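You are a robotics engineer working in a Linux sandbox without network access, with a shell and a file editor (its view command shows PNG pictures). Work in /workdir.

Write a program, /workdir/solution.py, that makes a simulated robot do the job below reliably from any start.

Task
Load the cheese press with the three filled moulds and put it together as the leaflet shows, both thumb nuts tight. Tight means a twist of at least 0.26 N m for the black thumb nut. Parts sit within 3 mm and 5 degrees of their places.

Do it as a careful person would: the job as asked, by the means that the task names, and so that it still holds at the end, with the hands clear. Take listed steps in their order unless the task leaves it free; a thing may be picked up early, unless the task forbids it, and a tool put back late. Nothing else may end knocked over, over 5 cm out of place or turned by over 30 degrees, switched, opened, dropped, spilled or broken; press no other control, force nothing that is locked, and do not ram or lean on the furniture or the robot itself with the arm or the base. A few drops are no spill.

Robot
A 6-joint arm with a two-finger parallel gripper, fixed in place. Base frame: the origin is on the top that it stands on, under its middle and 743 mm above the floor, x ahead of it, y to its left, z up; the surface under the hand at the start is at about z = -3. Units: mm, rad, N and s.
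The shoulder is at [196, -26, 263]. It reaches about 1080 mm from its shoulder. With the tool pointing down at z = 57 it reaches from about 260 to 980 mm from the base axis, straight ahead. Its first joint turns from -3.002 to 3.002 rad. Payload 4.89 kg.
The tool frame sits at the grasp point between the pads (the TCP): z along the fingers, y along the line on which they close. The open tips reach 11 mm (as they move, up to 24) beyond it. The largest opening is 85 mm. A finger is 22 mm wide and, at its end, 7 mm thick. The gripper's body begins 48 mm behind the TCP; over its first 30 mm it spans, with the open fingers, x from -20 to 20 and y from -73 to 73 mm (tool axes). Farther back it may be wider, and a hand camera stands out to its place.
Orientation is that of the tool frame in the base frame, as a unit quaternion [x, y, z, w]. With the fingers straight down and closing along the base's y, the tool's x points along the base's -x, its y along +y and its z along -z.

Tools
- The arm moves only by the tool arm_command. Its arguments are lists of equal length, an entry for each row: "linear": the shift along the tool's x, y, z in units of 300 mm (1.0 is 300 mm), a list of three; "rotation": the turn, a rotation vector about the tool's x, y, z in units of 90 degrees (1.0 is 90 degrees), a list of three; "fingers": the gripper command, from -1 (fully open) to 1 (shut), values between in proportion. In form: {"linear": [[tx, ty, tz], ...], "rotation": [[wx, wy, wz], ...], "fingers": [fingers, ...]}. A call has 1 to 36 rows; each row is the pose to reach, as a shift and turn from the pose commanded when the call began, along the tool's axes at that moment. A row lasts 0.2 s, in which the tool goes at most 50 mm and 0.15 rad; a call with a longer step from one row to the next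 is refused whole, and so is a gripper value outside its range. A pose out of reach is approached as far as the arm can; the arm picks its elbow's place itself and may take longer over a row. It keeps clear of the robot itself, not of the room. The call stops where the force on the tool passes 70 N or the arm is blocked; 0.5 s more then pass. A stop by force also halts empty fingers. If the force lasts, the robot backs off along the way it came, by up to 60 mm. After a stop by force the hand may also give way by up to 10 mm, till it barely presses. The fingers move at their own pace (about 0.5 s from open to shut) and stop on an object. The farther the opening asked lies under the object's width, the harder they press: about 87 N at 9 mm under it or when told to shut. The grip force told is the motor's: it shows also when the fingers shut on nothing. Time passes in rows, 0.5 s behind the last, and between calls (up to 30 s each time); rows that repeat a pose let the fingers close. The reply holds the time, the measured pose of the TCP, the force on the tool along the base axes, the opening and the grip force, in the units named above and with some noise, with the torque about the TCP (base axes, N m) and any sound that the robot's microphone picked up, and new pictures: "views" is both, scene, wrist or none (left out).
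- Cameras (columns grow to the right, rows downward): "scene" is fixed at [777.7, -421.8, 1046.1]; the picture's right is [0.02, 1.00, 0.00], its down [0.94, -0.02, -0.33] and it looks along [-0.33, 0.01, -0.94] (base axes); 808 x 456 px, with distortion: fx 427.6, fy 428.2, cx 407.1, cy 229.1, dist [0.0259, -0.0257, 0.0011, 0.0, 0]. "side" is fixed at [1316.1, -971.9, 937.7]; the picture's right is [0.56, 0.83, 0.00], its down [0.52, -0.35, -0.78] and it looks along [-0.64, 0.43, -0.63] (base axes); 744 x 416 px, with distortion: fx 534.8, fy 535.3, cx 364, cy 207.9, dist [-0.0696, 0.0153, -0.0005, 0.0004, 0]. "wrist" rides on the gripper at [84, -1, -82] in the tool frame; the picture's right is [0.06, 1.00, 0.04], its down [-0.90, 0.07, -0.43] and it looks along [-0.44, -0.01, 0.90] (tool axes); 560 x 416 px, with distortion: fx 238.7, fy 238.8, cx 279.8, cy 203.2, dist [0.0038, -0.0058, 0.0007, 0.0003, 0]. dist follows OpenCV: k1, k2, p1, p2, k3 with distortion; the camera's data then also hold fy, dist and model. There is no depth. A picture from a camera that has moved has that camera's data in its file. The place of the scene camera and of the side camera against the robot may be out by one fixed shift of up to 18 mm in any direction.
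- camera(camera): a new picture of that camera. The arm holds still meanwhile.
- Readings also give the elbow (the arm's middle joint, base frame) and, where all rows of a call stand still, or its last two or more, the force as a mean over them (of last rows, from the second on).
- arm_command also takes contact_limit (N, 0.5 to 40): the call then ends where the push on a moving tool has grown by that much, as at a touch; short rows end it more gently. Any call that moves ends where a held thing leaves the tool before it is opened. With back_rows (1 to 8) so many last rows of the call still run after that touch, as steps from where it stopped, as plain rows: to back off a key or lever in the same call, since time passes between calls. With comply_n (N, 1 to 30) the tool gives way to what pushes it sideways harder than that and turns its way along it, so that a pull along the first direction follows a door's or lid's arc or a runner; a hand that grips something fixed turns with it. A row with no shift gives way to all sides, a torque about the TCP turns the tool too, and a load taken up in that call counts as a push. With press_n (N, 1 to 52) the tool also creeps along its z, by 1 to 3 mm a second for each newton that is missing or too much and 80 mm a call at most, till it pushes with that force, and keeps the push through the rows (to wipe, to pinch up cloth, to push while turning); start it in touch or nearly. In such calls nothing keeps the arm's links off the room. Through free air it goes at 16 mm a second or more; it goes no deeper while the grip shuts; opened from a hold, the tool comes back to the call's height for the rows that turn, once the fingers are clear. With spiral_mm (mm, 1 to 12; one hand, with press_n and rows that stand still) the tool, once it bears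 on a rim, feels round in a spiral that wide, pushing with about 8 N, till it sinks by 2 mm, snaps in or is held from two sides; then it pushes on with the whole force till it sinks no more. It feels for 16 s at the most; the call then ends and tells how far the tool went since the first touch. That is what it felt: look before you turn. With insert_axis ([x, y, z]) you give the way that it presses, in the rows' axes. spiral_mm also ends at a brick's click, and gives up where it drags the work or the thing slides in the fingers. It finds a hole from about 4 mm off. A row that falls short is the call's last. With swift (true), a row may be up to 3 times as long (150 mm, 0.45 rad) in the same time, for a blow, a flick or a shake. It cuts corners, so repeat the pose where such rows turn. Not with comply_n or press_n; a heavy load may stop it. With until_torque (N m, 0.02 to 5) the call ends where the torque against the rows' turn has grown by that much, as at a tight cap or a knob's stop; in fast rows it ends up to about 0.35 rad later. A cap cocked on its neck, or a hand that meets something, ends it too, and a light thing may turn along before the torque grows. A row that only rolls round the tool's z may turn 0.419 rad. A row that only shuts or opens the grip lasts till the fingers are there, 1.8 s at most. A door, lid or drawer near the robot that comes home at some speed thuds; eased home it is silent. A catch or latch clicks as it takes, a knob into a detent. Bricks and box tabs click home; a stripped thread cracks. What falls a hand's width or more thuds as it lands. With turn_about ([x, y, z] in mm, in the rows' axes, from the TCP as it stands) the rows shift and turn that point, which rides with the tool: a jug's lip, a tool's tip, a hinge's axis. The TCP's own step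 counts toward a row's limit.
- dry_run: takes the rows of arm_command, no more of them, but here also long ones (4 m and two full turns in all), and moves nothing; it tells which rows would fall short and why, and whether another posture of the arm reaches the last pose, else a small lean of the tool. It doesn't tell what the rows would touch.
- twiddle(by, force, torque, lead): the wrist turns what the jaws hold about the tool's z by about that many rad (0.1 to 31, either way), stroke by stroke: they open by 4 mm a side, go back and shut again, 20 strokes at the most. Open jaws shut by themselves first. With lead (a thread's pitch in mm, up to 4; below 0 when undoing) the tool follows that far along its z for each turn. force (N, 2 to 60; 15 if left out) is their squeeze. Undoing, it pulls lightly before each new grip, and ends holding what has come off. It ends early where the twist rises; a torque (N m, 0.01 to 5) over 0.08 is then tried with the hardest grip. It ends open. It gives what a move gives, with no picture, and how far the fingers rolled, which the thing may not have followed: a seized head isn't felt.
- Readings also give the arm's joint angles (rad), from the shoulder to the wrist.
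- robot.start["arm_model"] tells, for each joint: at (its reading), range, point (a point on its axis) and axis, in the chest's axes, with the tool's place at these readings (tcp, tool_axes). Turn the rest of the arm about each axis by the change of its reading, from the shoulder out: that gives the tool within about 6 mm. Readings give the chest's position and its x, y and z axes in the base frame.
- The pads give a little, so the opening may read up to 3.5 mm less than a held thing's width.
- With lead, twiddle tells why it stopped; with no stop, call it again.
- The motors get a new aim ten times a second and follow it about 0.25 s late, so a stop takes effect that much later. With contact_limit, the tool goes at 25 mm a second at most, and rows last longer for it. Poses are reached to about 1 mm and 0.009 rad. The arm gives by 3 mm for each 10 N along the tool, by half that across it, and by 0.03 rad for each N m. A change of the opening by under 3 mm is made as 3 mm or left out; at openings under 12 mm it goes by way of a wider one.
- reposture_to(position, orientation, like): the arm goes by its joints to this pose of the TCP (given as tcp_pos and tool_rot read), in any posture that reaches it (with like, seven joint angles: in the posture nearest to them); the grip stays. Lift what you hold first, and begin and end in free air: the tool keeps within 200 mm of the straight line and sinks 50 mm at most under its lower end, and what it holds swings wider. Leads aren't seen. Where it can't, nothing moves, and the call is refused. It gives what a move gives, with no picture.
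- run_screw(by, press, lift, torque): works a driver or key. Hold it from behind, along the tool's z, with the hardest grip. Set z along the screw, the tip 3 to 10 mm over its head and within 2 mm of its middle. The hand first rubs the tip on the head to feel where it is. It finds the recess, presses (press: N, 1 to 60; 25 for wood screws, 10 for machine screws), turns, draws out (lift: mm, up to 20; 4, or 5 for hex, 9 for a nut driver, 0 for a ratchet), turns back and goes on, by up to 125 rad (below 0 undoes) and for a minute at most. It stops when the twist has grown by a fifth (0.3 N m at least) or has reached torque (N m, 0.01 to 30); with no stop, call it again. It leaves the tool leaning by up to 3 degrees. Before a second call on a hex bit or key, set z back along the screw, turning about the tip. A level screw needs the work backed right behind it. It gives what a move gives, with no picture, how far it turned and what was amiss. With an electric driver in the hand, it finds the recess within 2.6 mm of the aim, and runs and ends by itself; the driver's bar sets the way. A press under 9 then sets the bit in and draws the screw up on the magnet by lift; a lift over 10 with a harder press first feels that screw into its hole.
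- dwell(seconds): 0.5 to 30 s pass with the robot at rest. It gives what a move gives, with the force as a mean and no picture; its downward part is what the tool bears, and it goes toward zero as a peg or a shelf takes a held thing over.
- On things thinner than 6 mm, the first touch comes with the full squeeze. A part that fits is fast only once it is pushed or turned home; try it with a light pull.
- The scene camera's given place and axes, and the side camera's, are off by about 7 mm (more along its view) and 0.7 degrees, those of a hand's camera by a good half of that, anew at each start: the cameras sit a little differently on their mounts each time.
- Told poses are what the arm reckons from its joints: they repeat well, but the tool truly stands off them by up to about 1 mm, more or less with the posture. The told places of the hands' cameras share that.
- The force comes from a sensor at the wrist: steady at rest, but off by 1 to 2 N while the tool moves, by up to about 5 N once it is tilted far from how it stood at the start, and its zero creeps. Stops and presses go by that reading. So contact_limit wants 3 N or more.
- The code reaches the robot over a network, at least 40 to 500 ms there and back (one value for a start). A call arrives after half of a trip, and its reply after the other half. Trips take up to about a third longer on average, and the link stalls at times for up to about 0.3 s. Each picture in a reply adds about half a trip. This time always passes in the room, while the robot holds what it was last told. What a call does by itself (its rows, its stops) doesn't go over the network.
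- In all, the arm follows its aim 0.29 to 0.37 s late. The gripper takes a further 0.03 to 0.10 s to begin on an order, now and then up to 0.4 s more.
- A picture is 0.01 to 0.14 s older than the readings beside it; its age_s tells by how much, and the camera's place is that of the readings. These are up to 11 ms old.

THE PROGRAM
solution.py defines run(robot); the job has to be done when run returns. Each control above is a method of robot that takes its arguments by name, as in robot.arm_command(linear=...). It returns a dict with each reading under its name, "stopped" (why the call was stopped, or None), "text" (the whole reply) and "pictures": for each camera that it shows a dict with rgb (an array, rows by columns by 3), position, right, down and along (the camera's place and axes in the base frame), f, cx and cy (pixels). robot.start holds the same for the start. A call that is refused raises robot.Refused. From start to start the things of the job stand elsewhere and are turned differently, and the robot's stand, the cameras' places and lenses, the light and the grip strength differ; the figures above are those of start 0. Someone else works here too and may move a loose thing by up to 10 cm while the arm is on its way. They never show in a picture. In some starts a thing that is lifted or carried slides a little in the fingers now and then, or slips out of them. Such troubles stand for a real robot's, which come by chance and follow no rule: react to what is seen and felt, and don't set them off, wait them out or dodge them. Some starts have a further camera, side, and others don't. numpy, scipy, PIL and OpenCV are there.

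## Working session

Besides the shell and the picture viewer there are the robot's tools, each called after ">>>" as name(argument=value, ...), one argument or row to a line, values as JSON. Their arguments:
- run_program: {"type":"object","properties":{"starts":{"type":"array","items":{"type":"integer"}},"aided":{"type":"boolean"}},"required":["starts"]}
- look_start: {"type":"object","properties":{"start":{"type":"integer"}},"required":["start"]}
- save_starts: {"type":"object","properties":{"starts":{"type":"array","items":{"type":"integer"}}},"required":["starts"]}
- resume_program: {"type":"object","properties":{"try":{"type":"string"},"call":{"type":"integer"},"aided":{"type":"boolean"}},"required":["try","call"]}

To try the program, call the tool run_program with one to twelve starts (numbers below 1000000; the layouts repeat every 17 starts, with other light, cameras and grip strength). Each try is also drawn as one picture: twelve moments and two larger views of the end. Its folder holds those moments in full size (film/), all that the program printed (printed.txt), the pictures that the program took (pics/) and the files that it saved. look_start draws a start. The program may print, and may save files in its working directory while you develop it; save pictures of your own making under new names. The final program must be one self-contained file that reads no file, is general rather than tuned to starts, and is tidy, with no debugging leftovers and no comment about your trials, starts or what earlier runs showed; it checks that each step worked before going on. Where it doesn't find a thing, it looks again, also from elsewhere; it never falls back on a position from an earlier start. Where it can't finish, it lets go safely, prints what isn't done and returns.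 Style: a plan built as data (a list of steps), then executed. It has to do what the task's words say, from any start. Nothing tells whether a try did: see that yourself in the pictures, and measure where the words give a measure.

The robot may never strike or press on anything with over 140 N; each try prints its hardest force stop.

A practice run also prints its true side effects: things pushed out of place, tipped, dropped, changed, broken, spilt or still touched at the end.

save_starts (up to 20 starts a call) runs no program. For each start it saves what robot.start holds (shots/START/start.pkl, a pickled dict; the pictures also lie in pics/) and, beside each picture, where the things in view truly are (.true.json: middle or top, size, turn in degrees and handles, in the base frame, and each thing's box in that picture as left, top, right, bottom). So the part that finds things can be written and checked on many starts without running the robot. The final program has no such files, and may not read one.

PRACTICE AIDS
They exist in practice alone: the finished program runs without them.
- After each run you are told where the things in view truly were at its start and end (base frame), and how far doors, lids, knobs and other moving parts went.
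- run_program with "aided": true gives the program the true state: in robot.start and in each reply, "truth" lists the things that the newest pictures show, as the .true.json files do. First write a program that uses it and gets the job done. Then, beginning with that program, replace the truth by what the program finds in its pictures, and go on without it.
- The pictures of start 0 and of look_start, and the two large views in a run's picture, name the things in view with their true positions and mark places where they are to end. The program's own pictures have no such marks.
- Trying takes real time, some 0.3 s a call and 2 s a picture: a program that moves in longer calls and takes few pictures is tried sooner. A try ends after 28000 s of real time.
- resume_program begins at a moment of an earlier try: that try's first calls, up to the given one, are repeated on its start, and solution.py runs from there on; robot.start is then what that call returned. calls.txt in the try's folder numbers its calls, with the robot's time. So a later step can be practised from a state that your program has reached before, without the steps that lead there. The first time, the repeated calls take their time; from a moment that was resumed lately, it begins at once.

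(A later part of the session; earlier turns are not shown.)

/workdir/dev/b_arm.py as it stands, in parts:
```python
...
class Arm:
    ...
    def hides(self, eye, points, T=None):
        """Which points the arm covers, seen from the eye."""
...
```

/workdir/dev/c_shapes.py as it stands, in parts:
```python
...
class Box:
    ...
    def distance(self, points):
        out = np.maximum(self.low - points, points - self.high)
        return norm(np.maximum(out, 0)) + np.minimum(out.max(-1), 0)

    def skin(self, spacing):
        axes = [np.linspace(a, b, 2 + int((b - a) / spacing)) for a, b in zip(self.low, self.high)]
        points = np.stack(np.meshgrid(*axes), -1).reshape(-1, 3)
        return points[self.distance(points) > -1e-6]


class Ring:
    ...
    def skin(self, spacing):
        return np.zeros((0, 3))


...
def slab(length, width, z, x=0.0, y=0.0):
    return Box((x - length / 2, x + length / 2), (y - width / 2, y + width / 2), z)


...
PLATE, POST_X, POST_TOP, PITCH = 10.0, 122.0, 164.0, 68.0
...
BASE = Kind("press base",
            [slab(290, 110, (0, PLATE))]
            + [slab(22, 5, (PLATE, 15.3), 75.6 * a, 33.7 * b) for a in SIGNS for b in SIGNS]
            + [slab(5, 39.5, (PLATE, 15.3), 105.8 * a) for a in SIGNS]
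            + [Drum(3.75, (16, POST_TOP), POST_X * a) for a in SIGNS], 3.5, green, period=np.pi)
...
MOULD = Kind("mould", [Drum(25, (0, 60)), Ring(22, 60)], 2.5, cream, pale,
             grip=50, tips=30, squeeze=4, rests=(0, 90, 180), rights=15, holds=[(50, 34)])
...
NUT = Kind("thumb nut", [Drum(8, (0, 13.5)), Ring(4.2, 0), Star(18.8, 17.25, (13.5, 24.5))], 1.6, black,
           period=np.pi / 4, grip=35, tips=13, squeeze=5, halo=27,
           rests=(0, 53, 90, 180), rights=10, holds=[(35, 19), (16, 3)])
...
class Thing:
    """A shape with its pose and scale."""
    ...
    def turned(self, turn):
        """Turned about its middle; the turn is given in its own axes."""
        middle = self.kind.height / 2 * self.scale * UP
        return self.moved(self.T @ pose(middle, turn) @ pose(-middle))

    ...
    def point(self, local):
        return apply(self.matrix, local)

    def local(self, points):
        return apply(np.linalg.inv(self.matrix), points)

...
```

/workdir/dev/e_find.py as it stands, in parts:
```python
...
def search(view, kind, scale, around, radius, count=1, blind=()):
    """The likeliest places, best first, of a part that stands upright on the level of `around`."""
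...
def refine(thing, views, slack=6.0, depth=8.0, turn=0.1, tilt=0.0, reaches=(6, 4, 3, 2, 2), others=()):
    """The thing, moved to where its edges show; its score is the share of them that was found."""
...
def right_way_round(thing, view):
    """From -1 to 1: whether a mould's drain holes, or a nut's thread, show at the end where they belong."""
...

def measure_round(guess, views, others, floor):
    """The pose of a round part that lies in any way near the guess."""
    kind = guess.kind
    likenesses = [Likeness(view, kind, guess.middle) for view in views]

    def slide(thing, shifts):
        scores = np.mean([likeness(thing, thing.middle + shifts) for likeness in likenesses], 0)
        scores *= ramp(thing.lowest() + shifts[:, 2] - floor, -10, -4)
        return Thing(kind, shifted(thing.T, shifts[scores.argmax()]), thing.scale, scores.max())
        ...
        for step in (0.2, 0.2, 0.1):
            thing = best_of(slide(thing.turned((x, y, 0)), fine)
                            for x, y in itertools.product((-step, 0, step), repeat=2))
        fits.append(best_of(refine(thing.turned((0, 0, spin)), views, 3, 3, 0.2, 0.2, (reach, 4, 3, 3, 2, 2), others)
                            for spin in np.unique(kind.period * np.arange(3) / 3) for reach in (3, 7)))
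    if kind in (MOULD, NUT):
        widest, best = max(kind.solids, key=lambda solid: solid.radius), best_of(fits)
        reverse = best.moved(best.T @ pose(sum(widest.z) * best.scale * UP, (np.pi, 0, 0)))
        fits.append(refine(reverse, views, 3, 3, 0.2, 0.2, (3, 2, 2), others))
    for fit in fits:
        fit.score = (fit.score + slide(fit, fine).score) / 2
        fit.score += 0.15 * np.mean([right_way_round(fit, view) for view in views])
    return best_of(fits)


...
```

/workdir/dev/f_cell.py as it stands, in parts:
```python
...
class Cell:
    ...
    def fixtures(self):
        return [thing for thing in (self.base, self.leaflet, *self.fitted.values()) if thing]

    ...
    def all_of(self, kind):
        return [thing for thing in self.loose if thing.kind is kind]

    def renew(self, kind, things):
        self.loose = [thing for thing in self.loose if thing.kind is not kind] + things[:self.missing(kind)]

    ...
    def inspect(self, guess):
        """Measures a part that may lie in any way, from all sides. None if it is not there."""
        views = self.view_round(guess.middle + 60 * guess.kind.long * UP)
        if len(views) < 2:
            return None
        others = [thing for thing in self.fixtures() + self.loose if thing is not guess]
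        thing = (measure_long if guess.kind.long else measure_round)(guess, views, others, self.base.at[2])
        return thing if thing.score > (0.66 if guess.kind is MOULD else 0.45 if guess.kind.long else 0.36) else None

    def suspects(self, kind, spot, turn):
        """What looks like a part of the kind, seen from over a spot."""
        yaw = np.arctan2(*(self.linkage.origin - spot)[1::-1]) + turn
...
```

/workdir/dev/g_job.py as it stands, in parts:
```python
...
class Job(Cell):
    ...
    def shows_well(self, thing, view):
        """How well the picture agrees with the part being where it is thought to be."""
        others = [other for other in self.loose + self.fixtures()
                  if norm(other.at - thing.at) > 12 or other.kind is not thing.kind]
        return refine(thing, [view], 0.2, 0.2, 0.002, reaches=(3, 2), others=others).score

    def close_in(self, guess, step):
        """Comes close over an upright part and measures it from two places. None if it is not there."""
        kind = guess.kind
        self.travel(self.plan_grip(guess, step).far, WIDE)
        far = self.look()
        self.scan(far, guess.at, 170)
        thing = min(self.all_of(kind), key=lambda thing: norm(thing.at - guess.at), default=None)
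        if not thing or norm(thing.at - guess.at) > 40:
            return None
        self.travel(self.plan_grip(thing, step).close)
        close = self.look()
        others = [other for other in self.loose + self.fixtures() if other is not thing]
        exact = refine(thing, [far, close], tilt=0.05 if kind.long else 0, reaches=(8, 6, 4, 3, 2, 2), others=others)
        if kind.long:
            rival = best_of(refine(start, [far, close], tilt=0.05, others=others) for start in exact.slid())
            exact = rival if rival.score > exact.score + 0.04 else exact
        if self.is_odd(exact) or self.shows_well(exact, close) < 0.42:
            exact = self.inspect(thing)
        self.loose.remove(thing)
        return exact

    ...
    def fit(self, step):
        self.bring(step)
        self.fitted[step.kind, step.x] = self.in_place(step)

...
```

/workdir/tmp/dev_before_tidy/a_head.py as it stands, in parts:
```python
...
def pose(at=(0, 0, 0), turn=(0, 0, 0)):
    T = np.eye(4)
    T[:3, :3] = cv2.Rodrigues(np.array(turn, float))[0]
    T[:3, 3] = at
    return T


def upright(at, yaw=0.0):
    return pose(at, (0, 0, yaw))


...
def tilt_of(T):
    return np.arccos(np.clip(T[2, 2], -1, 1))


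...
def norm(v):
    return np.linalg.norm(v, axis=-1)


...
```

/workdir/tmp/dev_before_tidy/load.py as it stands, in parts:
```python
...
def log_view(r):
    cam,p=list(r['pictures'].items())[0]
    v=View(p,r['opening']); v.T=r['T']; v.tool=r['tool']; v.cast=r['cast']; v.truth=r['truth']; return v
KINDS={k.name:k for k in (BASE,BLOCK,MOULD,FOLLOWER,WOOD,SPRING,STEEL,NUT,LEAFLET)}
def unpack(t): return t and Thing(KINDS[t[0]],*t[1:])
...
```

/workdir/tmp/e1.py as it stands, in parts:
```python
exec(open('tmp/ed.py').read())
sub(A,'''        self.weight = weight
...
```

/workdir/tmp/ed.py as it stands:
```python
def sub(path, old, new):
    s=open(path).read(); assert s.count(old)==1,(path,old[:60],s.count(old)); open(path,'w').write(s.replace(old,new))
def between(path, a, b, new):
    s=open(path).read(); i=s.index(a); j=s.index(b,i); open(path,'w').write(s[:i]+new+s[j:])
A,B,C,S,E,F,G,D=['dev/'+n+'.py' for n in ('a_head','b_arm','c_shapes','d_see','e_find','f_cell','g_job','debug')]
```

View /workdir/tmp/o.png

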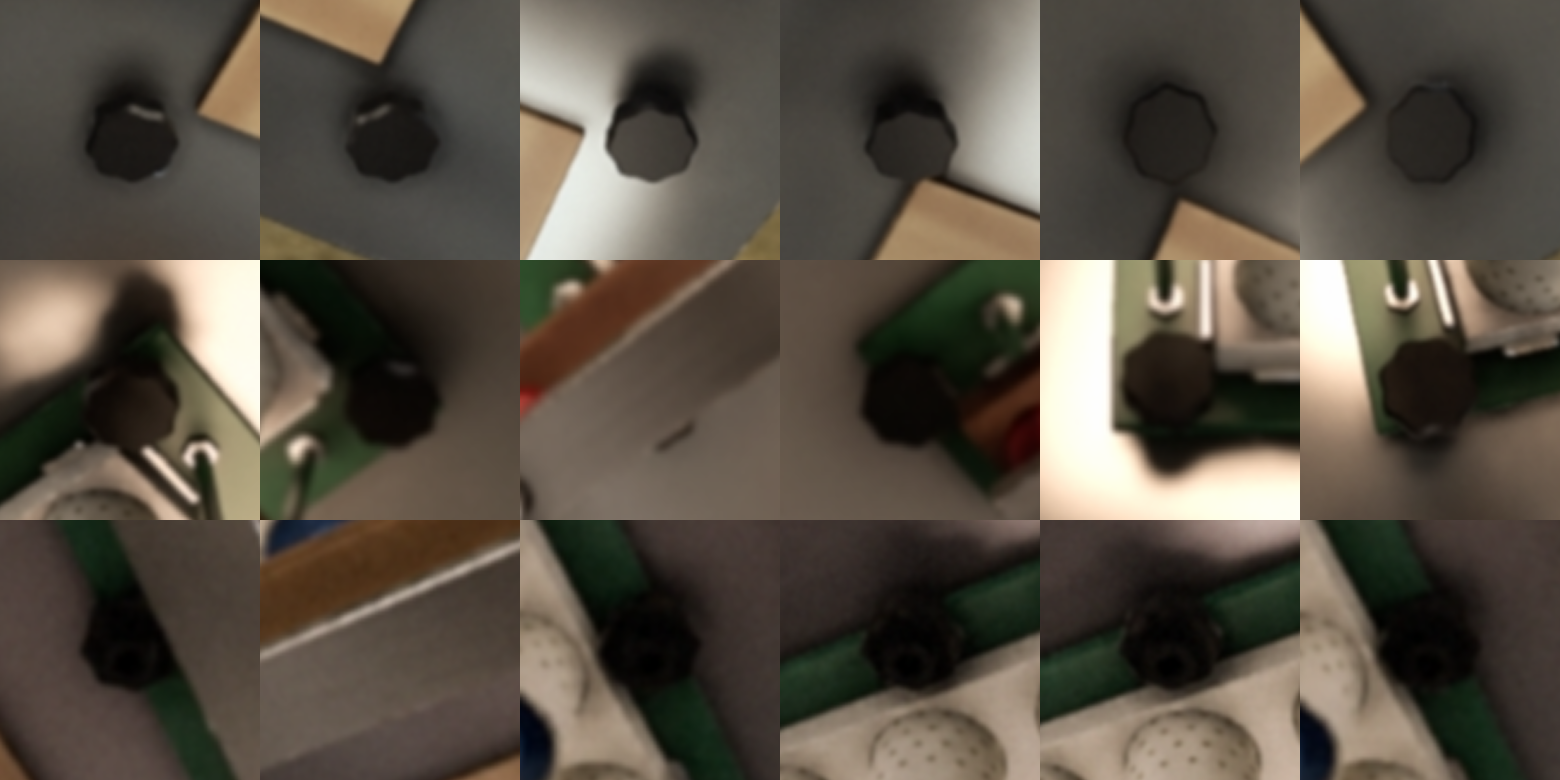

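```bash
cd /workdir && cat > tmp/t_insp.py <<'E'
exec(open('dev/load.py').read())
import re
np.set_printoptions(suppress=True,precision=0)
for run in sys.argv[1:]:
    L=None
    for l in open(run+'/dbg.txt'):
        m=re.match(r'\[(\d+) \d+s\] inspect (\w+) ([a-z ]+) \[(.*?)\] yaw (\S+) tilt (\S+) sc \S+ -> (.*)',l)
        if not m or KINDS[m[3]].long: continue
        L=L or pickle.load(open(run+'/log.pkl','rb')); n=int(m[1])
        rs=[r for r in L if n-8<r['n']<=n and r['tag']=='view_from'][-4:]
        if len(rs)<2: continue
        r=rs[-1]; base=unpack(r['base']); kind=KINDS[m[3]]
        g=Thing(kind,upright(np.array(m[4].split(),float),np.radians(float(m[5])))@pose(turn=(np.radians(float(m[6])),0,0)),base.scale)
        loose=[unpack(t) for t in r['loose']]
        same=[t for t in loose if t.kind is kind and norm(t.at-g.at)<1]
        if same: g=same[0]
        others=[unpack(t) for t in [r['base'],r['leaflet']]+r['fitted'] if t]+[t for t in loose if t is not g]
        views=[log_view(r) for r in rs]; P=g.point(kind.skin[::5])
        hid=[np.any([o.hides(v.T[:3,3],P) for o in others],0).mean() for v in views]
        keep=[v for v,h in zip(views,hid) if h<0.5]
        if len(keep)==len(views): continue
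        a=measure_round(g,views,others,base.at[2]); b=measure_round(g,keep,others,base.at[2]) if len(keep)>1 else a
        print(run[5:8],run[-2:],n,kind.name,np.round(hid,1).tolist(),a.middle,round(np.degrees(tilt_of(a.T))),round(a.score,2),'->',b.middle,round(np.degrees(tilt_of(b.T))),round(b.score,2),flush=True)
E
(timeout 560 python3 tmp/t_insp.py runs/024_start71 runs/024_start69 > tmp/i1.txt 2>&1 &) ; timeout 560 python3 tmp/t_insp.py runs/023_* runs/022_start33 > tmp/i2.txt 2>&1; sleep 1; while pgrep -f t_insp >/dev/null && [ $SECONDS -lt 570 ]; do sleep 3; done; cat tmp/i1.txt tmp/i2.txt; grep -m1 "robot's body" runs/024_start71/dbg.txt | cut -c100-700
```

```text
024 71 399 thumb nut [0.0, 0.0, 0.8, 0.0] [ 574. -275.   25.] 179 0.38 -> [ 574. -275.   25.] 179 0.51
023 42 71 mould [0.5, 0.6, 0.5, 0.5] [ 493. -444.   14.] 89 0.56 -> [ 512. -441.   24.] 90 0.53
023 42 115 mould [0.6, 0.5, 0.5, 0.5] [ 638. -433.   12.] 88 0.47 -> [ 634. -434.   22.] 91 0.47
9.2 39.2  ["out of reach, approached as far as the arm can: row 24 (row 24: the arm would meet the robot's body; short by 7.0 mm and 0.035 rad)"]
```

```bash
cd /workdir && pgrep -af t_insp; cat tmp/i1.txt; time timeout 500 python3 tmp/t_insp.py runs/024_start71 runs/024_start69
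```

```text
9412 timeout 560 python3 tmp/t_insp.py runs/024_start71 runs/024_start69
024 71 399 thumb nut [0.0, 0.0, 0.8, 0.0] [ 574. -275.   25.] 179 0.38 -> [ 574. -275.   25.] 179 0.51
024 71 407 thumb nut [0.2, 1.0, 0.0, 0.0] [ 574. -276.   11.] 5 0.35 -> [ 574. -276.   11.] 5 0.4
024 71 399 thumb nut [0.0, 0.0, 0.8, 0.0] [ 574. -275.   25.] 179 0.38 -> [ 574. -275.   25.] 179 0.51
024 71 407 thumb nut [0.2, 1.0, 0.0, 0.0] [ 574. -276.   11.] 5 0.35 -> [ 574. -276.   11.] 5 0.4
024 71 417 thumb nut [0.2, 0.2, 1.0, 1.0] [ 477. -266.   92.] 54 0.27 -> [ 465. -281.  109.] 11 0.29
024 71 427 thumb nut [0.0, 0.0, 0.6, 0.0] [ 574. -275.   24.] 179 0.36 -> [ 574. -275.   24.] 179 0.5
024 71 435 thumb nut [0.1, 1.0, 0.0, 0.0] [ 574. -278.   15.] 5 0.35 -> [ 574. -279.   15.] 9 0.39
024 71 445 thumb nut [0.3, 0.2, 1.0, 1.0] [ 438. -218.   95.] 61 0.28 -> [ 435. -219.   99.] 61 0.34
024 71 455 thumb nut [0.2, 0.2, 1.0, 0.6] [ 574. -279.   16.] 10 0.32 -> [ 573. -276.   29.] 167 0.42
024 71 463 thumb nut [0.0, 0.6, 0.0, 0.0] [ 574. -275.   13.] 14 0.33 -> [ 574. -275.   25.] 179 0.51
024 71 471 thumb nut [0.0, 0.0, 1.0, 0.1] [ 574. -279.   16.] 11 0.34 -> [ 574. -279.   16.] 11 0.38
024 71 481 thumb nut [0.3, 0.2, 1.0, 1.0] [ 437. -227.   93.] 32 0.22 -> [ 435. -219.  102.] 59 0.33
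024 71 499 thumb nut [0.0, 0.0, 0.5, 0.0] [ 573. -275.   10.] 6 0.35 -> [ 574. -276.   25.] 179 0.47
024 71 507 thumb nut [0.6, 1.0, 0.2, 0.2] [ 572. -280.   19.] 23 0.32 -> [ 574. -277.   28.] 168 0.46
024 71 543 thumb nut [0.8, 0.8, 0.8, 0.8] [ 395. -105.   33.] 43 0.33 -> [ 395. -105.   33.] 43 0.33
024 71 561 thumb nut [0.5, 0.3, 0.2, 0.3] [ 452. -197.   18.] 87 0.32 -> [ 455. -203.   14.] 68 0.39
024 71 571 thumb nut [0.0, 0.0, 0.8, 0.0] [ 574. -275.   25.] 179 0.39 -> [ 573. -274.   11.] 9 0.41
024 71 579 thumb nut [0.1, 1.0, 0.0, 0.0] [ 573. -279.   16.] 15 0.33 -> [ 574. -279.   16.] 10 0.39
024 71 591 thumb nut [0.3, 0.2, 1.0, 1.0] [ 443. -233.   67.] 29 0.25 -> [ 480. -284.   87.] 28 0.32
024 71 609 thumb nut [0.0, 0.0, 0.5, 0.0] [ 574. -275.   25.] 177 0.38 -> [ 574. -275.   25.] 177 0.5
024 71 617 thumb nut [0.2, 1.0, 0.0, 0.0] [ 574. -275.   25.] 178 0.39 -> [ 574. -276.   11.] 4 0.41
024 69 447 thumb nut [0.0, 0.0, 0.8, 0.0] [ 766. -185.   14.] 1 0.44 -> [ 765. -186.   13.] 4 0.49
024 69 485 thumb nut [0.0, 0.7, 0.0, 0.0] [ 766. -186.   14.] 1 0.44 -> [ 765. -186.   14.] 3 0.49
024 69 523 thumb nut [0.0, 0.7, 0.0, 0.0] [ 765. -186.   14.] 2 0.45 -> [ 765. -186.   14.] 3 0.5
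real	3m36.827s
user	3m35.019s
sys	0m0.854s
```

```bash
cd /workdir && cp -r dev tmp/dev_run024 && python3 - <<'E'
exec(open('tmp/ed.py').read())
sub(E,'''        fits.append(refine(reverse, views, 3, 3, 0.2, 0.2, (3, 2, 2), others))
''','''        fits += [refine(reverse.turned((x, y, 0)), views, 3, 3, 0.2, 0.2, (3, 2, 2), others)
                 for x, y in itertools.product((-0.2, 0, 0.2), repeat=2)]
''')
sub(E,'''        fit.score += 0.15 * np.mean([right_way_round(fit, view) for view in views])
''','''        fit.score += 0.15 * np.mean([right_way_round(fit, view) for view in views])
        fit.score -= 0.15 * any(is_sunk(fit, other) for other in others if other.kind is BASE)
''')
sub(E,'''def measure_round(guess''','''def is_sunk(thing, base):
    """Whether a part in that pose would reach deep into the plate of the base."""
    plate = slab(BASE.length - 6, BASE.width - 6, (-PLATE, PLATE / 2))
    return plate.distance(base.local(thing.point(thing.kind.skin))).min() < 0


def measure_round(guess''')
sub(F,'''        others = [thing for thing in self.fixtures() + self.loose if thing is not guess]
        thing = (measure_long''','''        others = [thing for thing in self.fixtures() + self.loose if thing is not guess]
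        skin = guess.point(guess.kind.skin[::5])
        hidden = [np.any([other.hides(view.T[:3, 3], skin) for other in others], 0).mean() for view in views]
        if len(views) > 3 and max(hidden) > 0.45:
            del views[np.argmax(hidden)]
        thing = (measure_long''')
sub(G,'''        if not thing or norm(thing.at - guess.at) > 40:
            return None
''','''        if not thing or norm(thing.at - guess.at) > 40:
            if self.shows_well(guess, far) < 0.3:
                return None
            thing = guess
            self.renew(kind, [thing] + self.all_of(kind))
''')
s=open('tmp/t_insp.py').read()
a=s.index('        keep=[v')
s=s[:a]+'''        if len(views)>3 and max(hid)>0.45: del views[np.argmax(hid)]
        if kind not in (MOULD,NUT) and len(views)==len(rs): continue
        b=measure_round(g,views,others,base.at[2]); ok=b.score>(0.66 if kind is MOULD else 0.36)
        k=re.search(r'tilt (\\S+) sc (\\S+)',m[7]); old=f"{float(k[1]):.0f} {k[2]}" if k else '-'
        print(run[5:8],run[-2:],n,kind.name[-3:],len(views),old,'->',b.middle if ok else '',round(np.degrees(tilt_of(b.T))) if ok else '-',round(b.score,2),flush=True)
'''
open('tmp/t_insp.py','w').write(s)
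E
pkill -f t_insp; (python3 tmp/t_insp.py runs/024_start71 runs/024_start69 > tmp/i1.txt 2>&1 &) ; timeout 570 python3 tmp/t_insp.py runs/023_* runs/022_start33 runs/024_start6[4-7] > tmp/i2.txt 2>&1; while pgrep -f "tmp/t_insp.py runs/024_start71" >/dev/null && [ $SECONDS -lt 560 ]; do sleep 3; done; cat tmp/i1.txt tmp/i2.txt | tr -s ' ' | paste - - | cut -c1-150
```

```text
024 71 381 nut 4 - -> - 0.33	024 71 389 nut 4 - -> - 0.35
024 71 399 nut 3 179 0.38 -> [ 574. -275. 25.] 179 0.51	024 71 407 nut 3 - -> [ 574. -275. 24.] 178 0.48
024 71 417 nut 3 - -> - 0.27	024 71 427 nut 3 179 0.36 -> [ 574. -275. 24.] 179 0.5
024 71 435 nut 3 - -> [ 574. -276. 29.] 170 0.39	024 71 445 nut 3 - -> - 0.29
024 71 455 nut 3 - -> [ 574. -276. 31.] 172 0.36	024 71 463 nut 3 179 0.38 -> [ 574. -275. 25.] 179 0.51
024 71 471 nut 3 - -> [ 575. -277. 30.] 169 0.38	024 71 481 nut 3 - -> - 0.28
024 71 489 nut 4 - -> - 0.22	024 71 499 nut 3 - -> [ 574. -276. 25.] 179 0.47
024 71 507 nut 3 - -> [ 574. -276. 30.] 171 0.4	024 71 517 nut 4 - -> - 0.2
024 71 525 nut 4 - -> - 0.19	024 71 535 nut 4 55 0.38 -> - 0.34
024 71 543 nut 3 - -> [ 381. -136. 9.] 54 0.43	024 71 553 nut 3 - -> - 0.23
024 71 561 nut 3 - -> - 0.3	024 71 571 nut 3 179 0.39 -> [ 574. -275. 25.] 179 0.51
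024 71 579 nut 3 - -> [ 575. -277. 29.] 169 0.39	024 71 591 nut 3 - -> - 0.27
024 71 599 nut 4 - -> - 0.22	024 71 609 nut 3 177 0.38 -> [ 574. -275. 25.] 177 0.5
024 71 617 nut 3 178 0.39 -> - 0.31	024 71 644 nut 4 89 0.58 -> [862. -56. 27.] 89 0.58
024 69 429 nut 4 - -> - 0.16	024 69 437 nut 4 - -> - 0.18
024 69 447 nut 3 2 0.44 -> [ 765. -186. 13.] 4 0.49	024 69 459 nut 4 - -> - 0.17
024 69 467 nut 4 - -> - 0.21	024 69 477 nut 4 - -> - 0.2
024 69 485 nut 3 2 0.43 -> [ 765. -186. 14.] 3 0.49	024 69 497 nut 4 - -> - 0.2
024 69 505 nut 4 - -> - 0.19	024 69 515 nut 4 - -> - 0.17
024 69 523 nut 3 2 0.45 -> [ 765. -186. 14.] 3 0.5	023 42 71 uld 3 - -> - 0.38
023 42 79 uld 4 - -> - 0.35	023 42 89 uld 4 - -> - 0.39
023 42 97 uld 4 - -> - 0.31	023 42 107 uld 4 1 0.98 -> [ 732. -744. 26.] 1 0.98
023 42 115 uld 3 - -> - 0.32	023 42 125 uld 4 0 0.92 -> [ 555. -697. 29.] 0 0.92
023 42 191 uld 4 89 0.87 -> [ 726. -769. 20.] 89 0.87	023 42 199 uld 4 89 0.84 -> [ 726. -769. 20.] 89 0.84
023 42 223 uld 4 89 0.97 -> [ 591. -308. 20.] 89 0.97	023 42 246 uld 4 0 0.97 -> [ 462. -306. 25.] 0 0.97
023 42 795 nut 4 179 0.84 -> [ 640. -273. 9.] 179 0.84	023 42 803 nut 4 180 0.80 -> [ 640. -273. 9.] 180 0.8
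023 42 827 nut 4 94 0.53 -> [ 658. -303. 13.] 94 0.53	023 53 58 uld 4 0 0.85 -> [ 532. -709. 34.] 0 0.85
023 53 402 nut 4 0 0.77 -> [608. 11. 20.] 1 0.77	023 53 410 nut 4 52 0.70 -> [ 598. -153. 22.] 52 0.71
023 53 484 nut 4 52 0.70 -> [ 598. -153. 23.] 52 0.7	023 54 421 nut 4 0 0.74 -> [ 862. -129. 21.] 0 0.74
023 55 103 uld 4 0 0.91 -> [ 549. -554. 36.] 0 0.91	023 56 286 nut 4 1 0.77 -> [ 695. -127. 15.] 1 0.77
023 56 294 nut 4 0 0.76 -> [609. -48. 15.] 0 0.75	023 59 367 nut 4 51 0.73 -> [ 505. -105. 18.] 51 0.73
023 59 375 nut 4 51 0.72 -> [ 505. -105. 18.] 51 0.72	022 33 415 nut 4 178 0.68 -> [ 619. -252. 11.] 178 0.68
022 33 423 nut 4 179 0.67 -> [ 619. -251. 11.] 179 0.67	022 33 447 nut 4 17 0.49 -> [ 702. -393. 10.] 17 0.49
022 33 475 nut 4 89 0.54 -> [ 677. -468. 16.] 89 0.54	022 33 483 nut 4 89 0.52 -> [ 677. -468. 16.] 89 0.52
024 64 112 uld 4 0 0.86 -> [ 641. -618. 29.] 0 0.87	024 65 267 nut 4 2 0.71 -> [548. -4. 15.] 2 0.71
024 65 275 nut 4 1 0.60 -> [639. 33. 8.] 1 0.61	024 65 349 nut 4 1 0.60 -> [639. 33. 7.] 1 0.6
024 65 361 nut 4 0 0.60 -> [639. 33. 7.] 1 0.6	024 65 373 nut 4 0 0.61 -> [639. 33. 7.] 0 0.61
024 65 385 nut 4 1 0.61 -> [639. 33. 7.] 1 0.62	024 65 399 nut 4 1 0.60 -> [639. 33. 7.] 1 0.6
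024 65 411 nut 4 1 0.60 -> [639. 33. 7.] 1 0.6	024 65 423 nut 4 1 0.61 -> [639. 33. 7.] 2 0.61
024 65 435 nut 4 0 0.61 -> [639. 33. 7.] 0 0.61	024 65 447 nut 4 1 0.61 -> [639. 33. 7.] 1 0.61
024 65 461 nut 4 1 0.61 -> [639. 33. 7.] 1 0.61	024 67 81 uld 4 - -> - 0.37
024 67 91 uld 4 0 0.87 -> [ 719. -670. 29.] 0 0.88	
```

```bash
cd /workdir && awk 'length>120' dev/[a-z]_*.py | head; cat build.sh; ./build.sh final; wc solution.py; python3 -m py_compile solution.py && echo ok; grep -n "open(\|pickle\|dbg\|imwrite" solution.py | head
```

```text
#!/bin/bash
cd /workdir; cat dev/[a-z]_*.py > solution.py; [ "$1" = final ] || cat dev/debug.py >> solution.py; python3 -m py_compile solution.py
  2051  12388 101435 solution.py
ok
```

```bash
cd /workdir && diff -r tmp/dev_run024 dev | head -150
```

```text
diff -r tmp/dev_run024/e_find.py dev/e_find.py
173a174,179
> def is_sunk(thing, base):
>     """Whether a part in that pose would reach deep into the plate of the base."""
>     plate = slab(BASE.length - 6, BASE.width - 6, (-PLATE, PLATE / 2))
>     return plate.distance(base.local(thing.point(thing.kind.skin))).min() < 0
> 
> 
198c204,205
<         fits.append(refine(reverse, views, 3, 3, 0.2, 0.2, (3, 2, 2), others))
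---
>         fits += [refine(reverse.turned((x, y, 0)), views, 3, 3, 0.2, 0.2, (3, 2, 2), others)
>                  for x, y in itertools.product((-0.2, 0, 0.2), repeat=2)]
201a209
>         fit.score -= 0.15 * any(is_sunk(fit, other) for other in others if other.kind is BASE)
diff -r tmp/dev_run024/f_cell.py dev/f_cell.py
114a115,118
>         skin = guess.point(guess.kind.skin[::5])
>         hidden = [np.any([other.hides(view.T[:3, 3], skin) for other in others], 0).mean() for view in views]
>         if len(views) > 3 and max(hidden) > 0.45:
>             del views[np.argmax(hidden)]
diff -r tmp/dev_run024/g_job.py dev/g_job.py
152c152,155
<             return None
---
>             if self.shows_well(guess, far) < 0.3:
>                 return None
>             thing = guess
>             self.renew(kind, [thing] + self.all_of(kind))
```

```bash
cd /workdir && grep -n -i "start \|trial\|run 0\|earlier\|debug\|TODO\|truth" solution.py | head -30; grep -n "print(" solution.py; sed -n 1,60p solution.py; tail -80 solution.py
```

```text
506:        """Guesses to start a fit from: only the ends of a long part tell its place along its length."""
776:    def trial(x):
780:    fit = Fit(thing.kind, views, lambda x, view: inverse(view.T) @ trial(x).matrix, spread, reaches, others)
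781:    result = trial(fit.x)
931:    best = best_of(weighed(refine(start, views, 8, 8, 0.1, 0.12, (12, 9, 6, 4, 3, 2), others)) for start in starts)
932:    starts = [start.turned((roll, 0, 0)) for start in best.slid() for roll in (0, -0.2, 0.2)]
933:    best = best_of(weighed(refine(start, views, 6, 3, 0.05, 0.12, others=others)) for start in starts)
974:        def trial(x, T=T):
978:        fit = Fit(LEAFLET, views, lambda x, view: inverse(view.T) @ trial(x).matrix, (15, 15, 0.1, 0.04),
981:            best = trial(fit.x)
1256:        def trial(x):
1263:            thing, mount = trial(x)
1267:        self.base, self.mount_error = trial(fit.x)
1549:            rival = best_of(refine(start, [far, close], tilt=0.05, others=others) for start in exact.slid())
1652:        """Where the picture shows the held part, in the tool frame; start is a first guess of its slide (x, z, tip)."""
1655:        def trial(x):
1659:        fit = Fit(held.kind, [view], lambda x, _: inverse(view.T) @ view.tool @ trial(x).matrix,
1661:        seen = trial(fit.x)
1674:        seen = best_of(self.see_held(view, self.held_seen, 1, (6, 4, 3, 2, 2), start) for start in starts)
2049:            print(f"Stopped: {trouble}. Not done: {', '.join(dict.fromkeys(map(describe, PLAN[number:])))}.")
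2051:    print("The press is loaded and put together, and both thumb nuts are tight.")
"""Loads the cheese press and puts it together in the order of its leaflet.

Lengths are in mm. A pose is a 4 x 4 matrix. A part's own frame has its origin in the middle of its
underside and x along its length. All parts share one scale, which is measured on the press base.
"""
import contextlib
import itertools
from collections import namedtuple

import cv2
import numpy as np
from scipy import ndimage
from scipy.spatial import ConvexHull
from scipy.spatial.transform import Rotation

UP = np.array([0.0, 0.0, 1.0])


class Trouble(Exception):
    """A step did not work out. The weight is the share of the step's tries that this uses up."""

    def __init__(self, message, weight=0.125):
        super().__init__(message)
        self.weight = weight


class OutOfReach(Trouble):
    """The arm cannot get to a pose."""


# ---------------------------------------------------------------------------------------- poses

def pose(at=(0, 0, 0), turn=(0, 0, 0)):
    T = np.eye(4)
    T[:3, :3] = cv2.Rodrigues(np.array(turn, float))[0]
    T[:3, 3] = at
    return T


def upright(at, yaw=0.0):
    return pose(at, (0, 0, yaw))


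def hand(at, yaw, lean=0.0):
    """A tool pose with the fingers down and the camera toward yaw; a lean below 0 raises the camera."""
    return upright(at, yaw) @ pose(turn=(0, lean, 0)) @ np.diag([1.0, -1.0, -1.0, 1.0])


def inverse(T):
    out = np.eye(4)
    out[:3, :3] = T[:3, :3].T
    out[:3, 3] = -T[:3, 3] @ T[:3, :3]
    return out


def apply(T, points):
    return np.asarray(points, float) @ T[:3, :3].T + T[:3, 3]


def shifted(T, by):
        height = min(nut.at[2], self.in_place(step).at[2])
        self.fitted[NUT, step.x] = nut.moved(upright(np.r_[nut.at[:2], height], yaw_of(self.arm.T)))
        try:
            self.run_down(step)
        except Trouble:
            self.stray = self.fitted.pop((NUT, step.x)).at
            raise

    def press_yaw(self):
        """How far the press is turned from where it was; half a turn back if it does not show there."""
        seen = self.see_base([self.look()], self.base, (6, 4, 3, 2, 2))
        return wrap(yaw_of(seen.T) - yaw_of(self.base.T)) if seen.score > 0.25 else -np.pi

    def tighten(self, step):
        """Turns a nut on in small steps until it resists with the full twist, pressing down to keep the press still.

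        Where the press turns along or the fingers slip round the nut, less will do as long as it is over TIGHT.
        """
        arm = self.arm
        twists, yaws, push, stroke_end = [0.0], [], 4.0, -np.inf
        peak = turn_since_peak = 0.0
        for count in range(450):
            angle = 0.02 if max(twists[-3:]) > 1.3 * SNUG or count < 3 else 0.06 if max(twists[-2:]) > 0.08 else 0.15
            if arm.roll + angle > stroke_end:
                self.grip_nut(step)
                arm.shift(-push * UP)
                stroke_end, yaws = self.linkage.roll_limit, []
            arm.twist(angle, advance=LEAD * angle)
            if not arm.grips(NUT.grip * self.base.scale):
                raise Trouble("the fingers came off a thumb nut")
            self.follow_nut(step, angle)
            twists.append(arm.moment[2])
            twist = np.mean(twists[-3:])
            if count % 4 == 0 and max(twists[-4:]) > SNUG:
                yaws.append(self.press_yaw())
            press_turns = len(yaws) > 1 and max(yaws) - yaws[-1] > 0.03
            if twist > (FIRM if press_turns else FULL) or twists[-1] > 1.5 * FULL:
                return self.let_go()
            if press_turns:
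                if push > 10:
                    raise Trouble("the press turns along with a thumb nut", 0.5)
                arm.shift(-4 * UP)
                push, yaws = push + 4, []
            peak, turn_since_peak = (twist, 0.0) if twist > peak + 0.02 else (peak, turn_since_peak + angle)
            if turn_since_peak > 1.8 and peak > SNUG:
                if peak > (FIRM if self.nut_squeeze < HARDEST_SQUEEZE else 1.1 * TIGHT):
                    return self.let_go()
                self.nut_force *= 1.3
                self.nut_squeeze = min(1.3 * self.nut_squeeze, HARDEST_SQUEEZE)
                stroke_end, turn_since_peak = -np.inf, 0.0
        raise Trouble("a thumb nut does not get tight", 0.5)

    # Any step

    def execute(self, step):
        """Does a step; after trouble it frees the hand and tries again, until the step's tries are used up."""
        action, used = getattr(self, step.action), 0.0
        while True:
            try:
                return action(step) if step.kind else action()
            except Trouble as trouble:
                self.clear()
                used += trouble.weight
                if used >= 1:
                    raise


def describe(step):
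    return step.action.replace("_", " ") + (f" {step.kind.name}" if step.kind else "")


def run(robot):
    job = Job(robot)
    for number, step in enumerate(PLAN):
        try:
            job.execute(step)
        except Trouble as trouble:
            print(f"Stopped: {trouble}. Not done: {', '.join(dict.fromkeys(map(describe, PLAN[number:])))}.")
            return
    print("The press is loaded and put together, and both thumb nuts are tight.")
```

```bash
cd /workdir && grep -n "varied" dev/[a-z]_*.py | head -3; sed -i 's/\btrial(/varied(/g' dev/[a-z]_*.py && awk 'length>120' dev/[a-z]_*.py; ./build.sh final && grep -c "trial" solution.py; grep -c "varied" solution.py; python3 -c "import solution; print(len(solution.PLAN))"; cp solution.py tmp/final_025.py
```

```text
0
12
21
```

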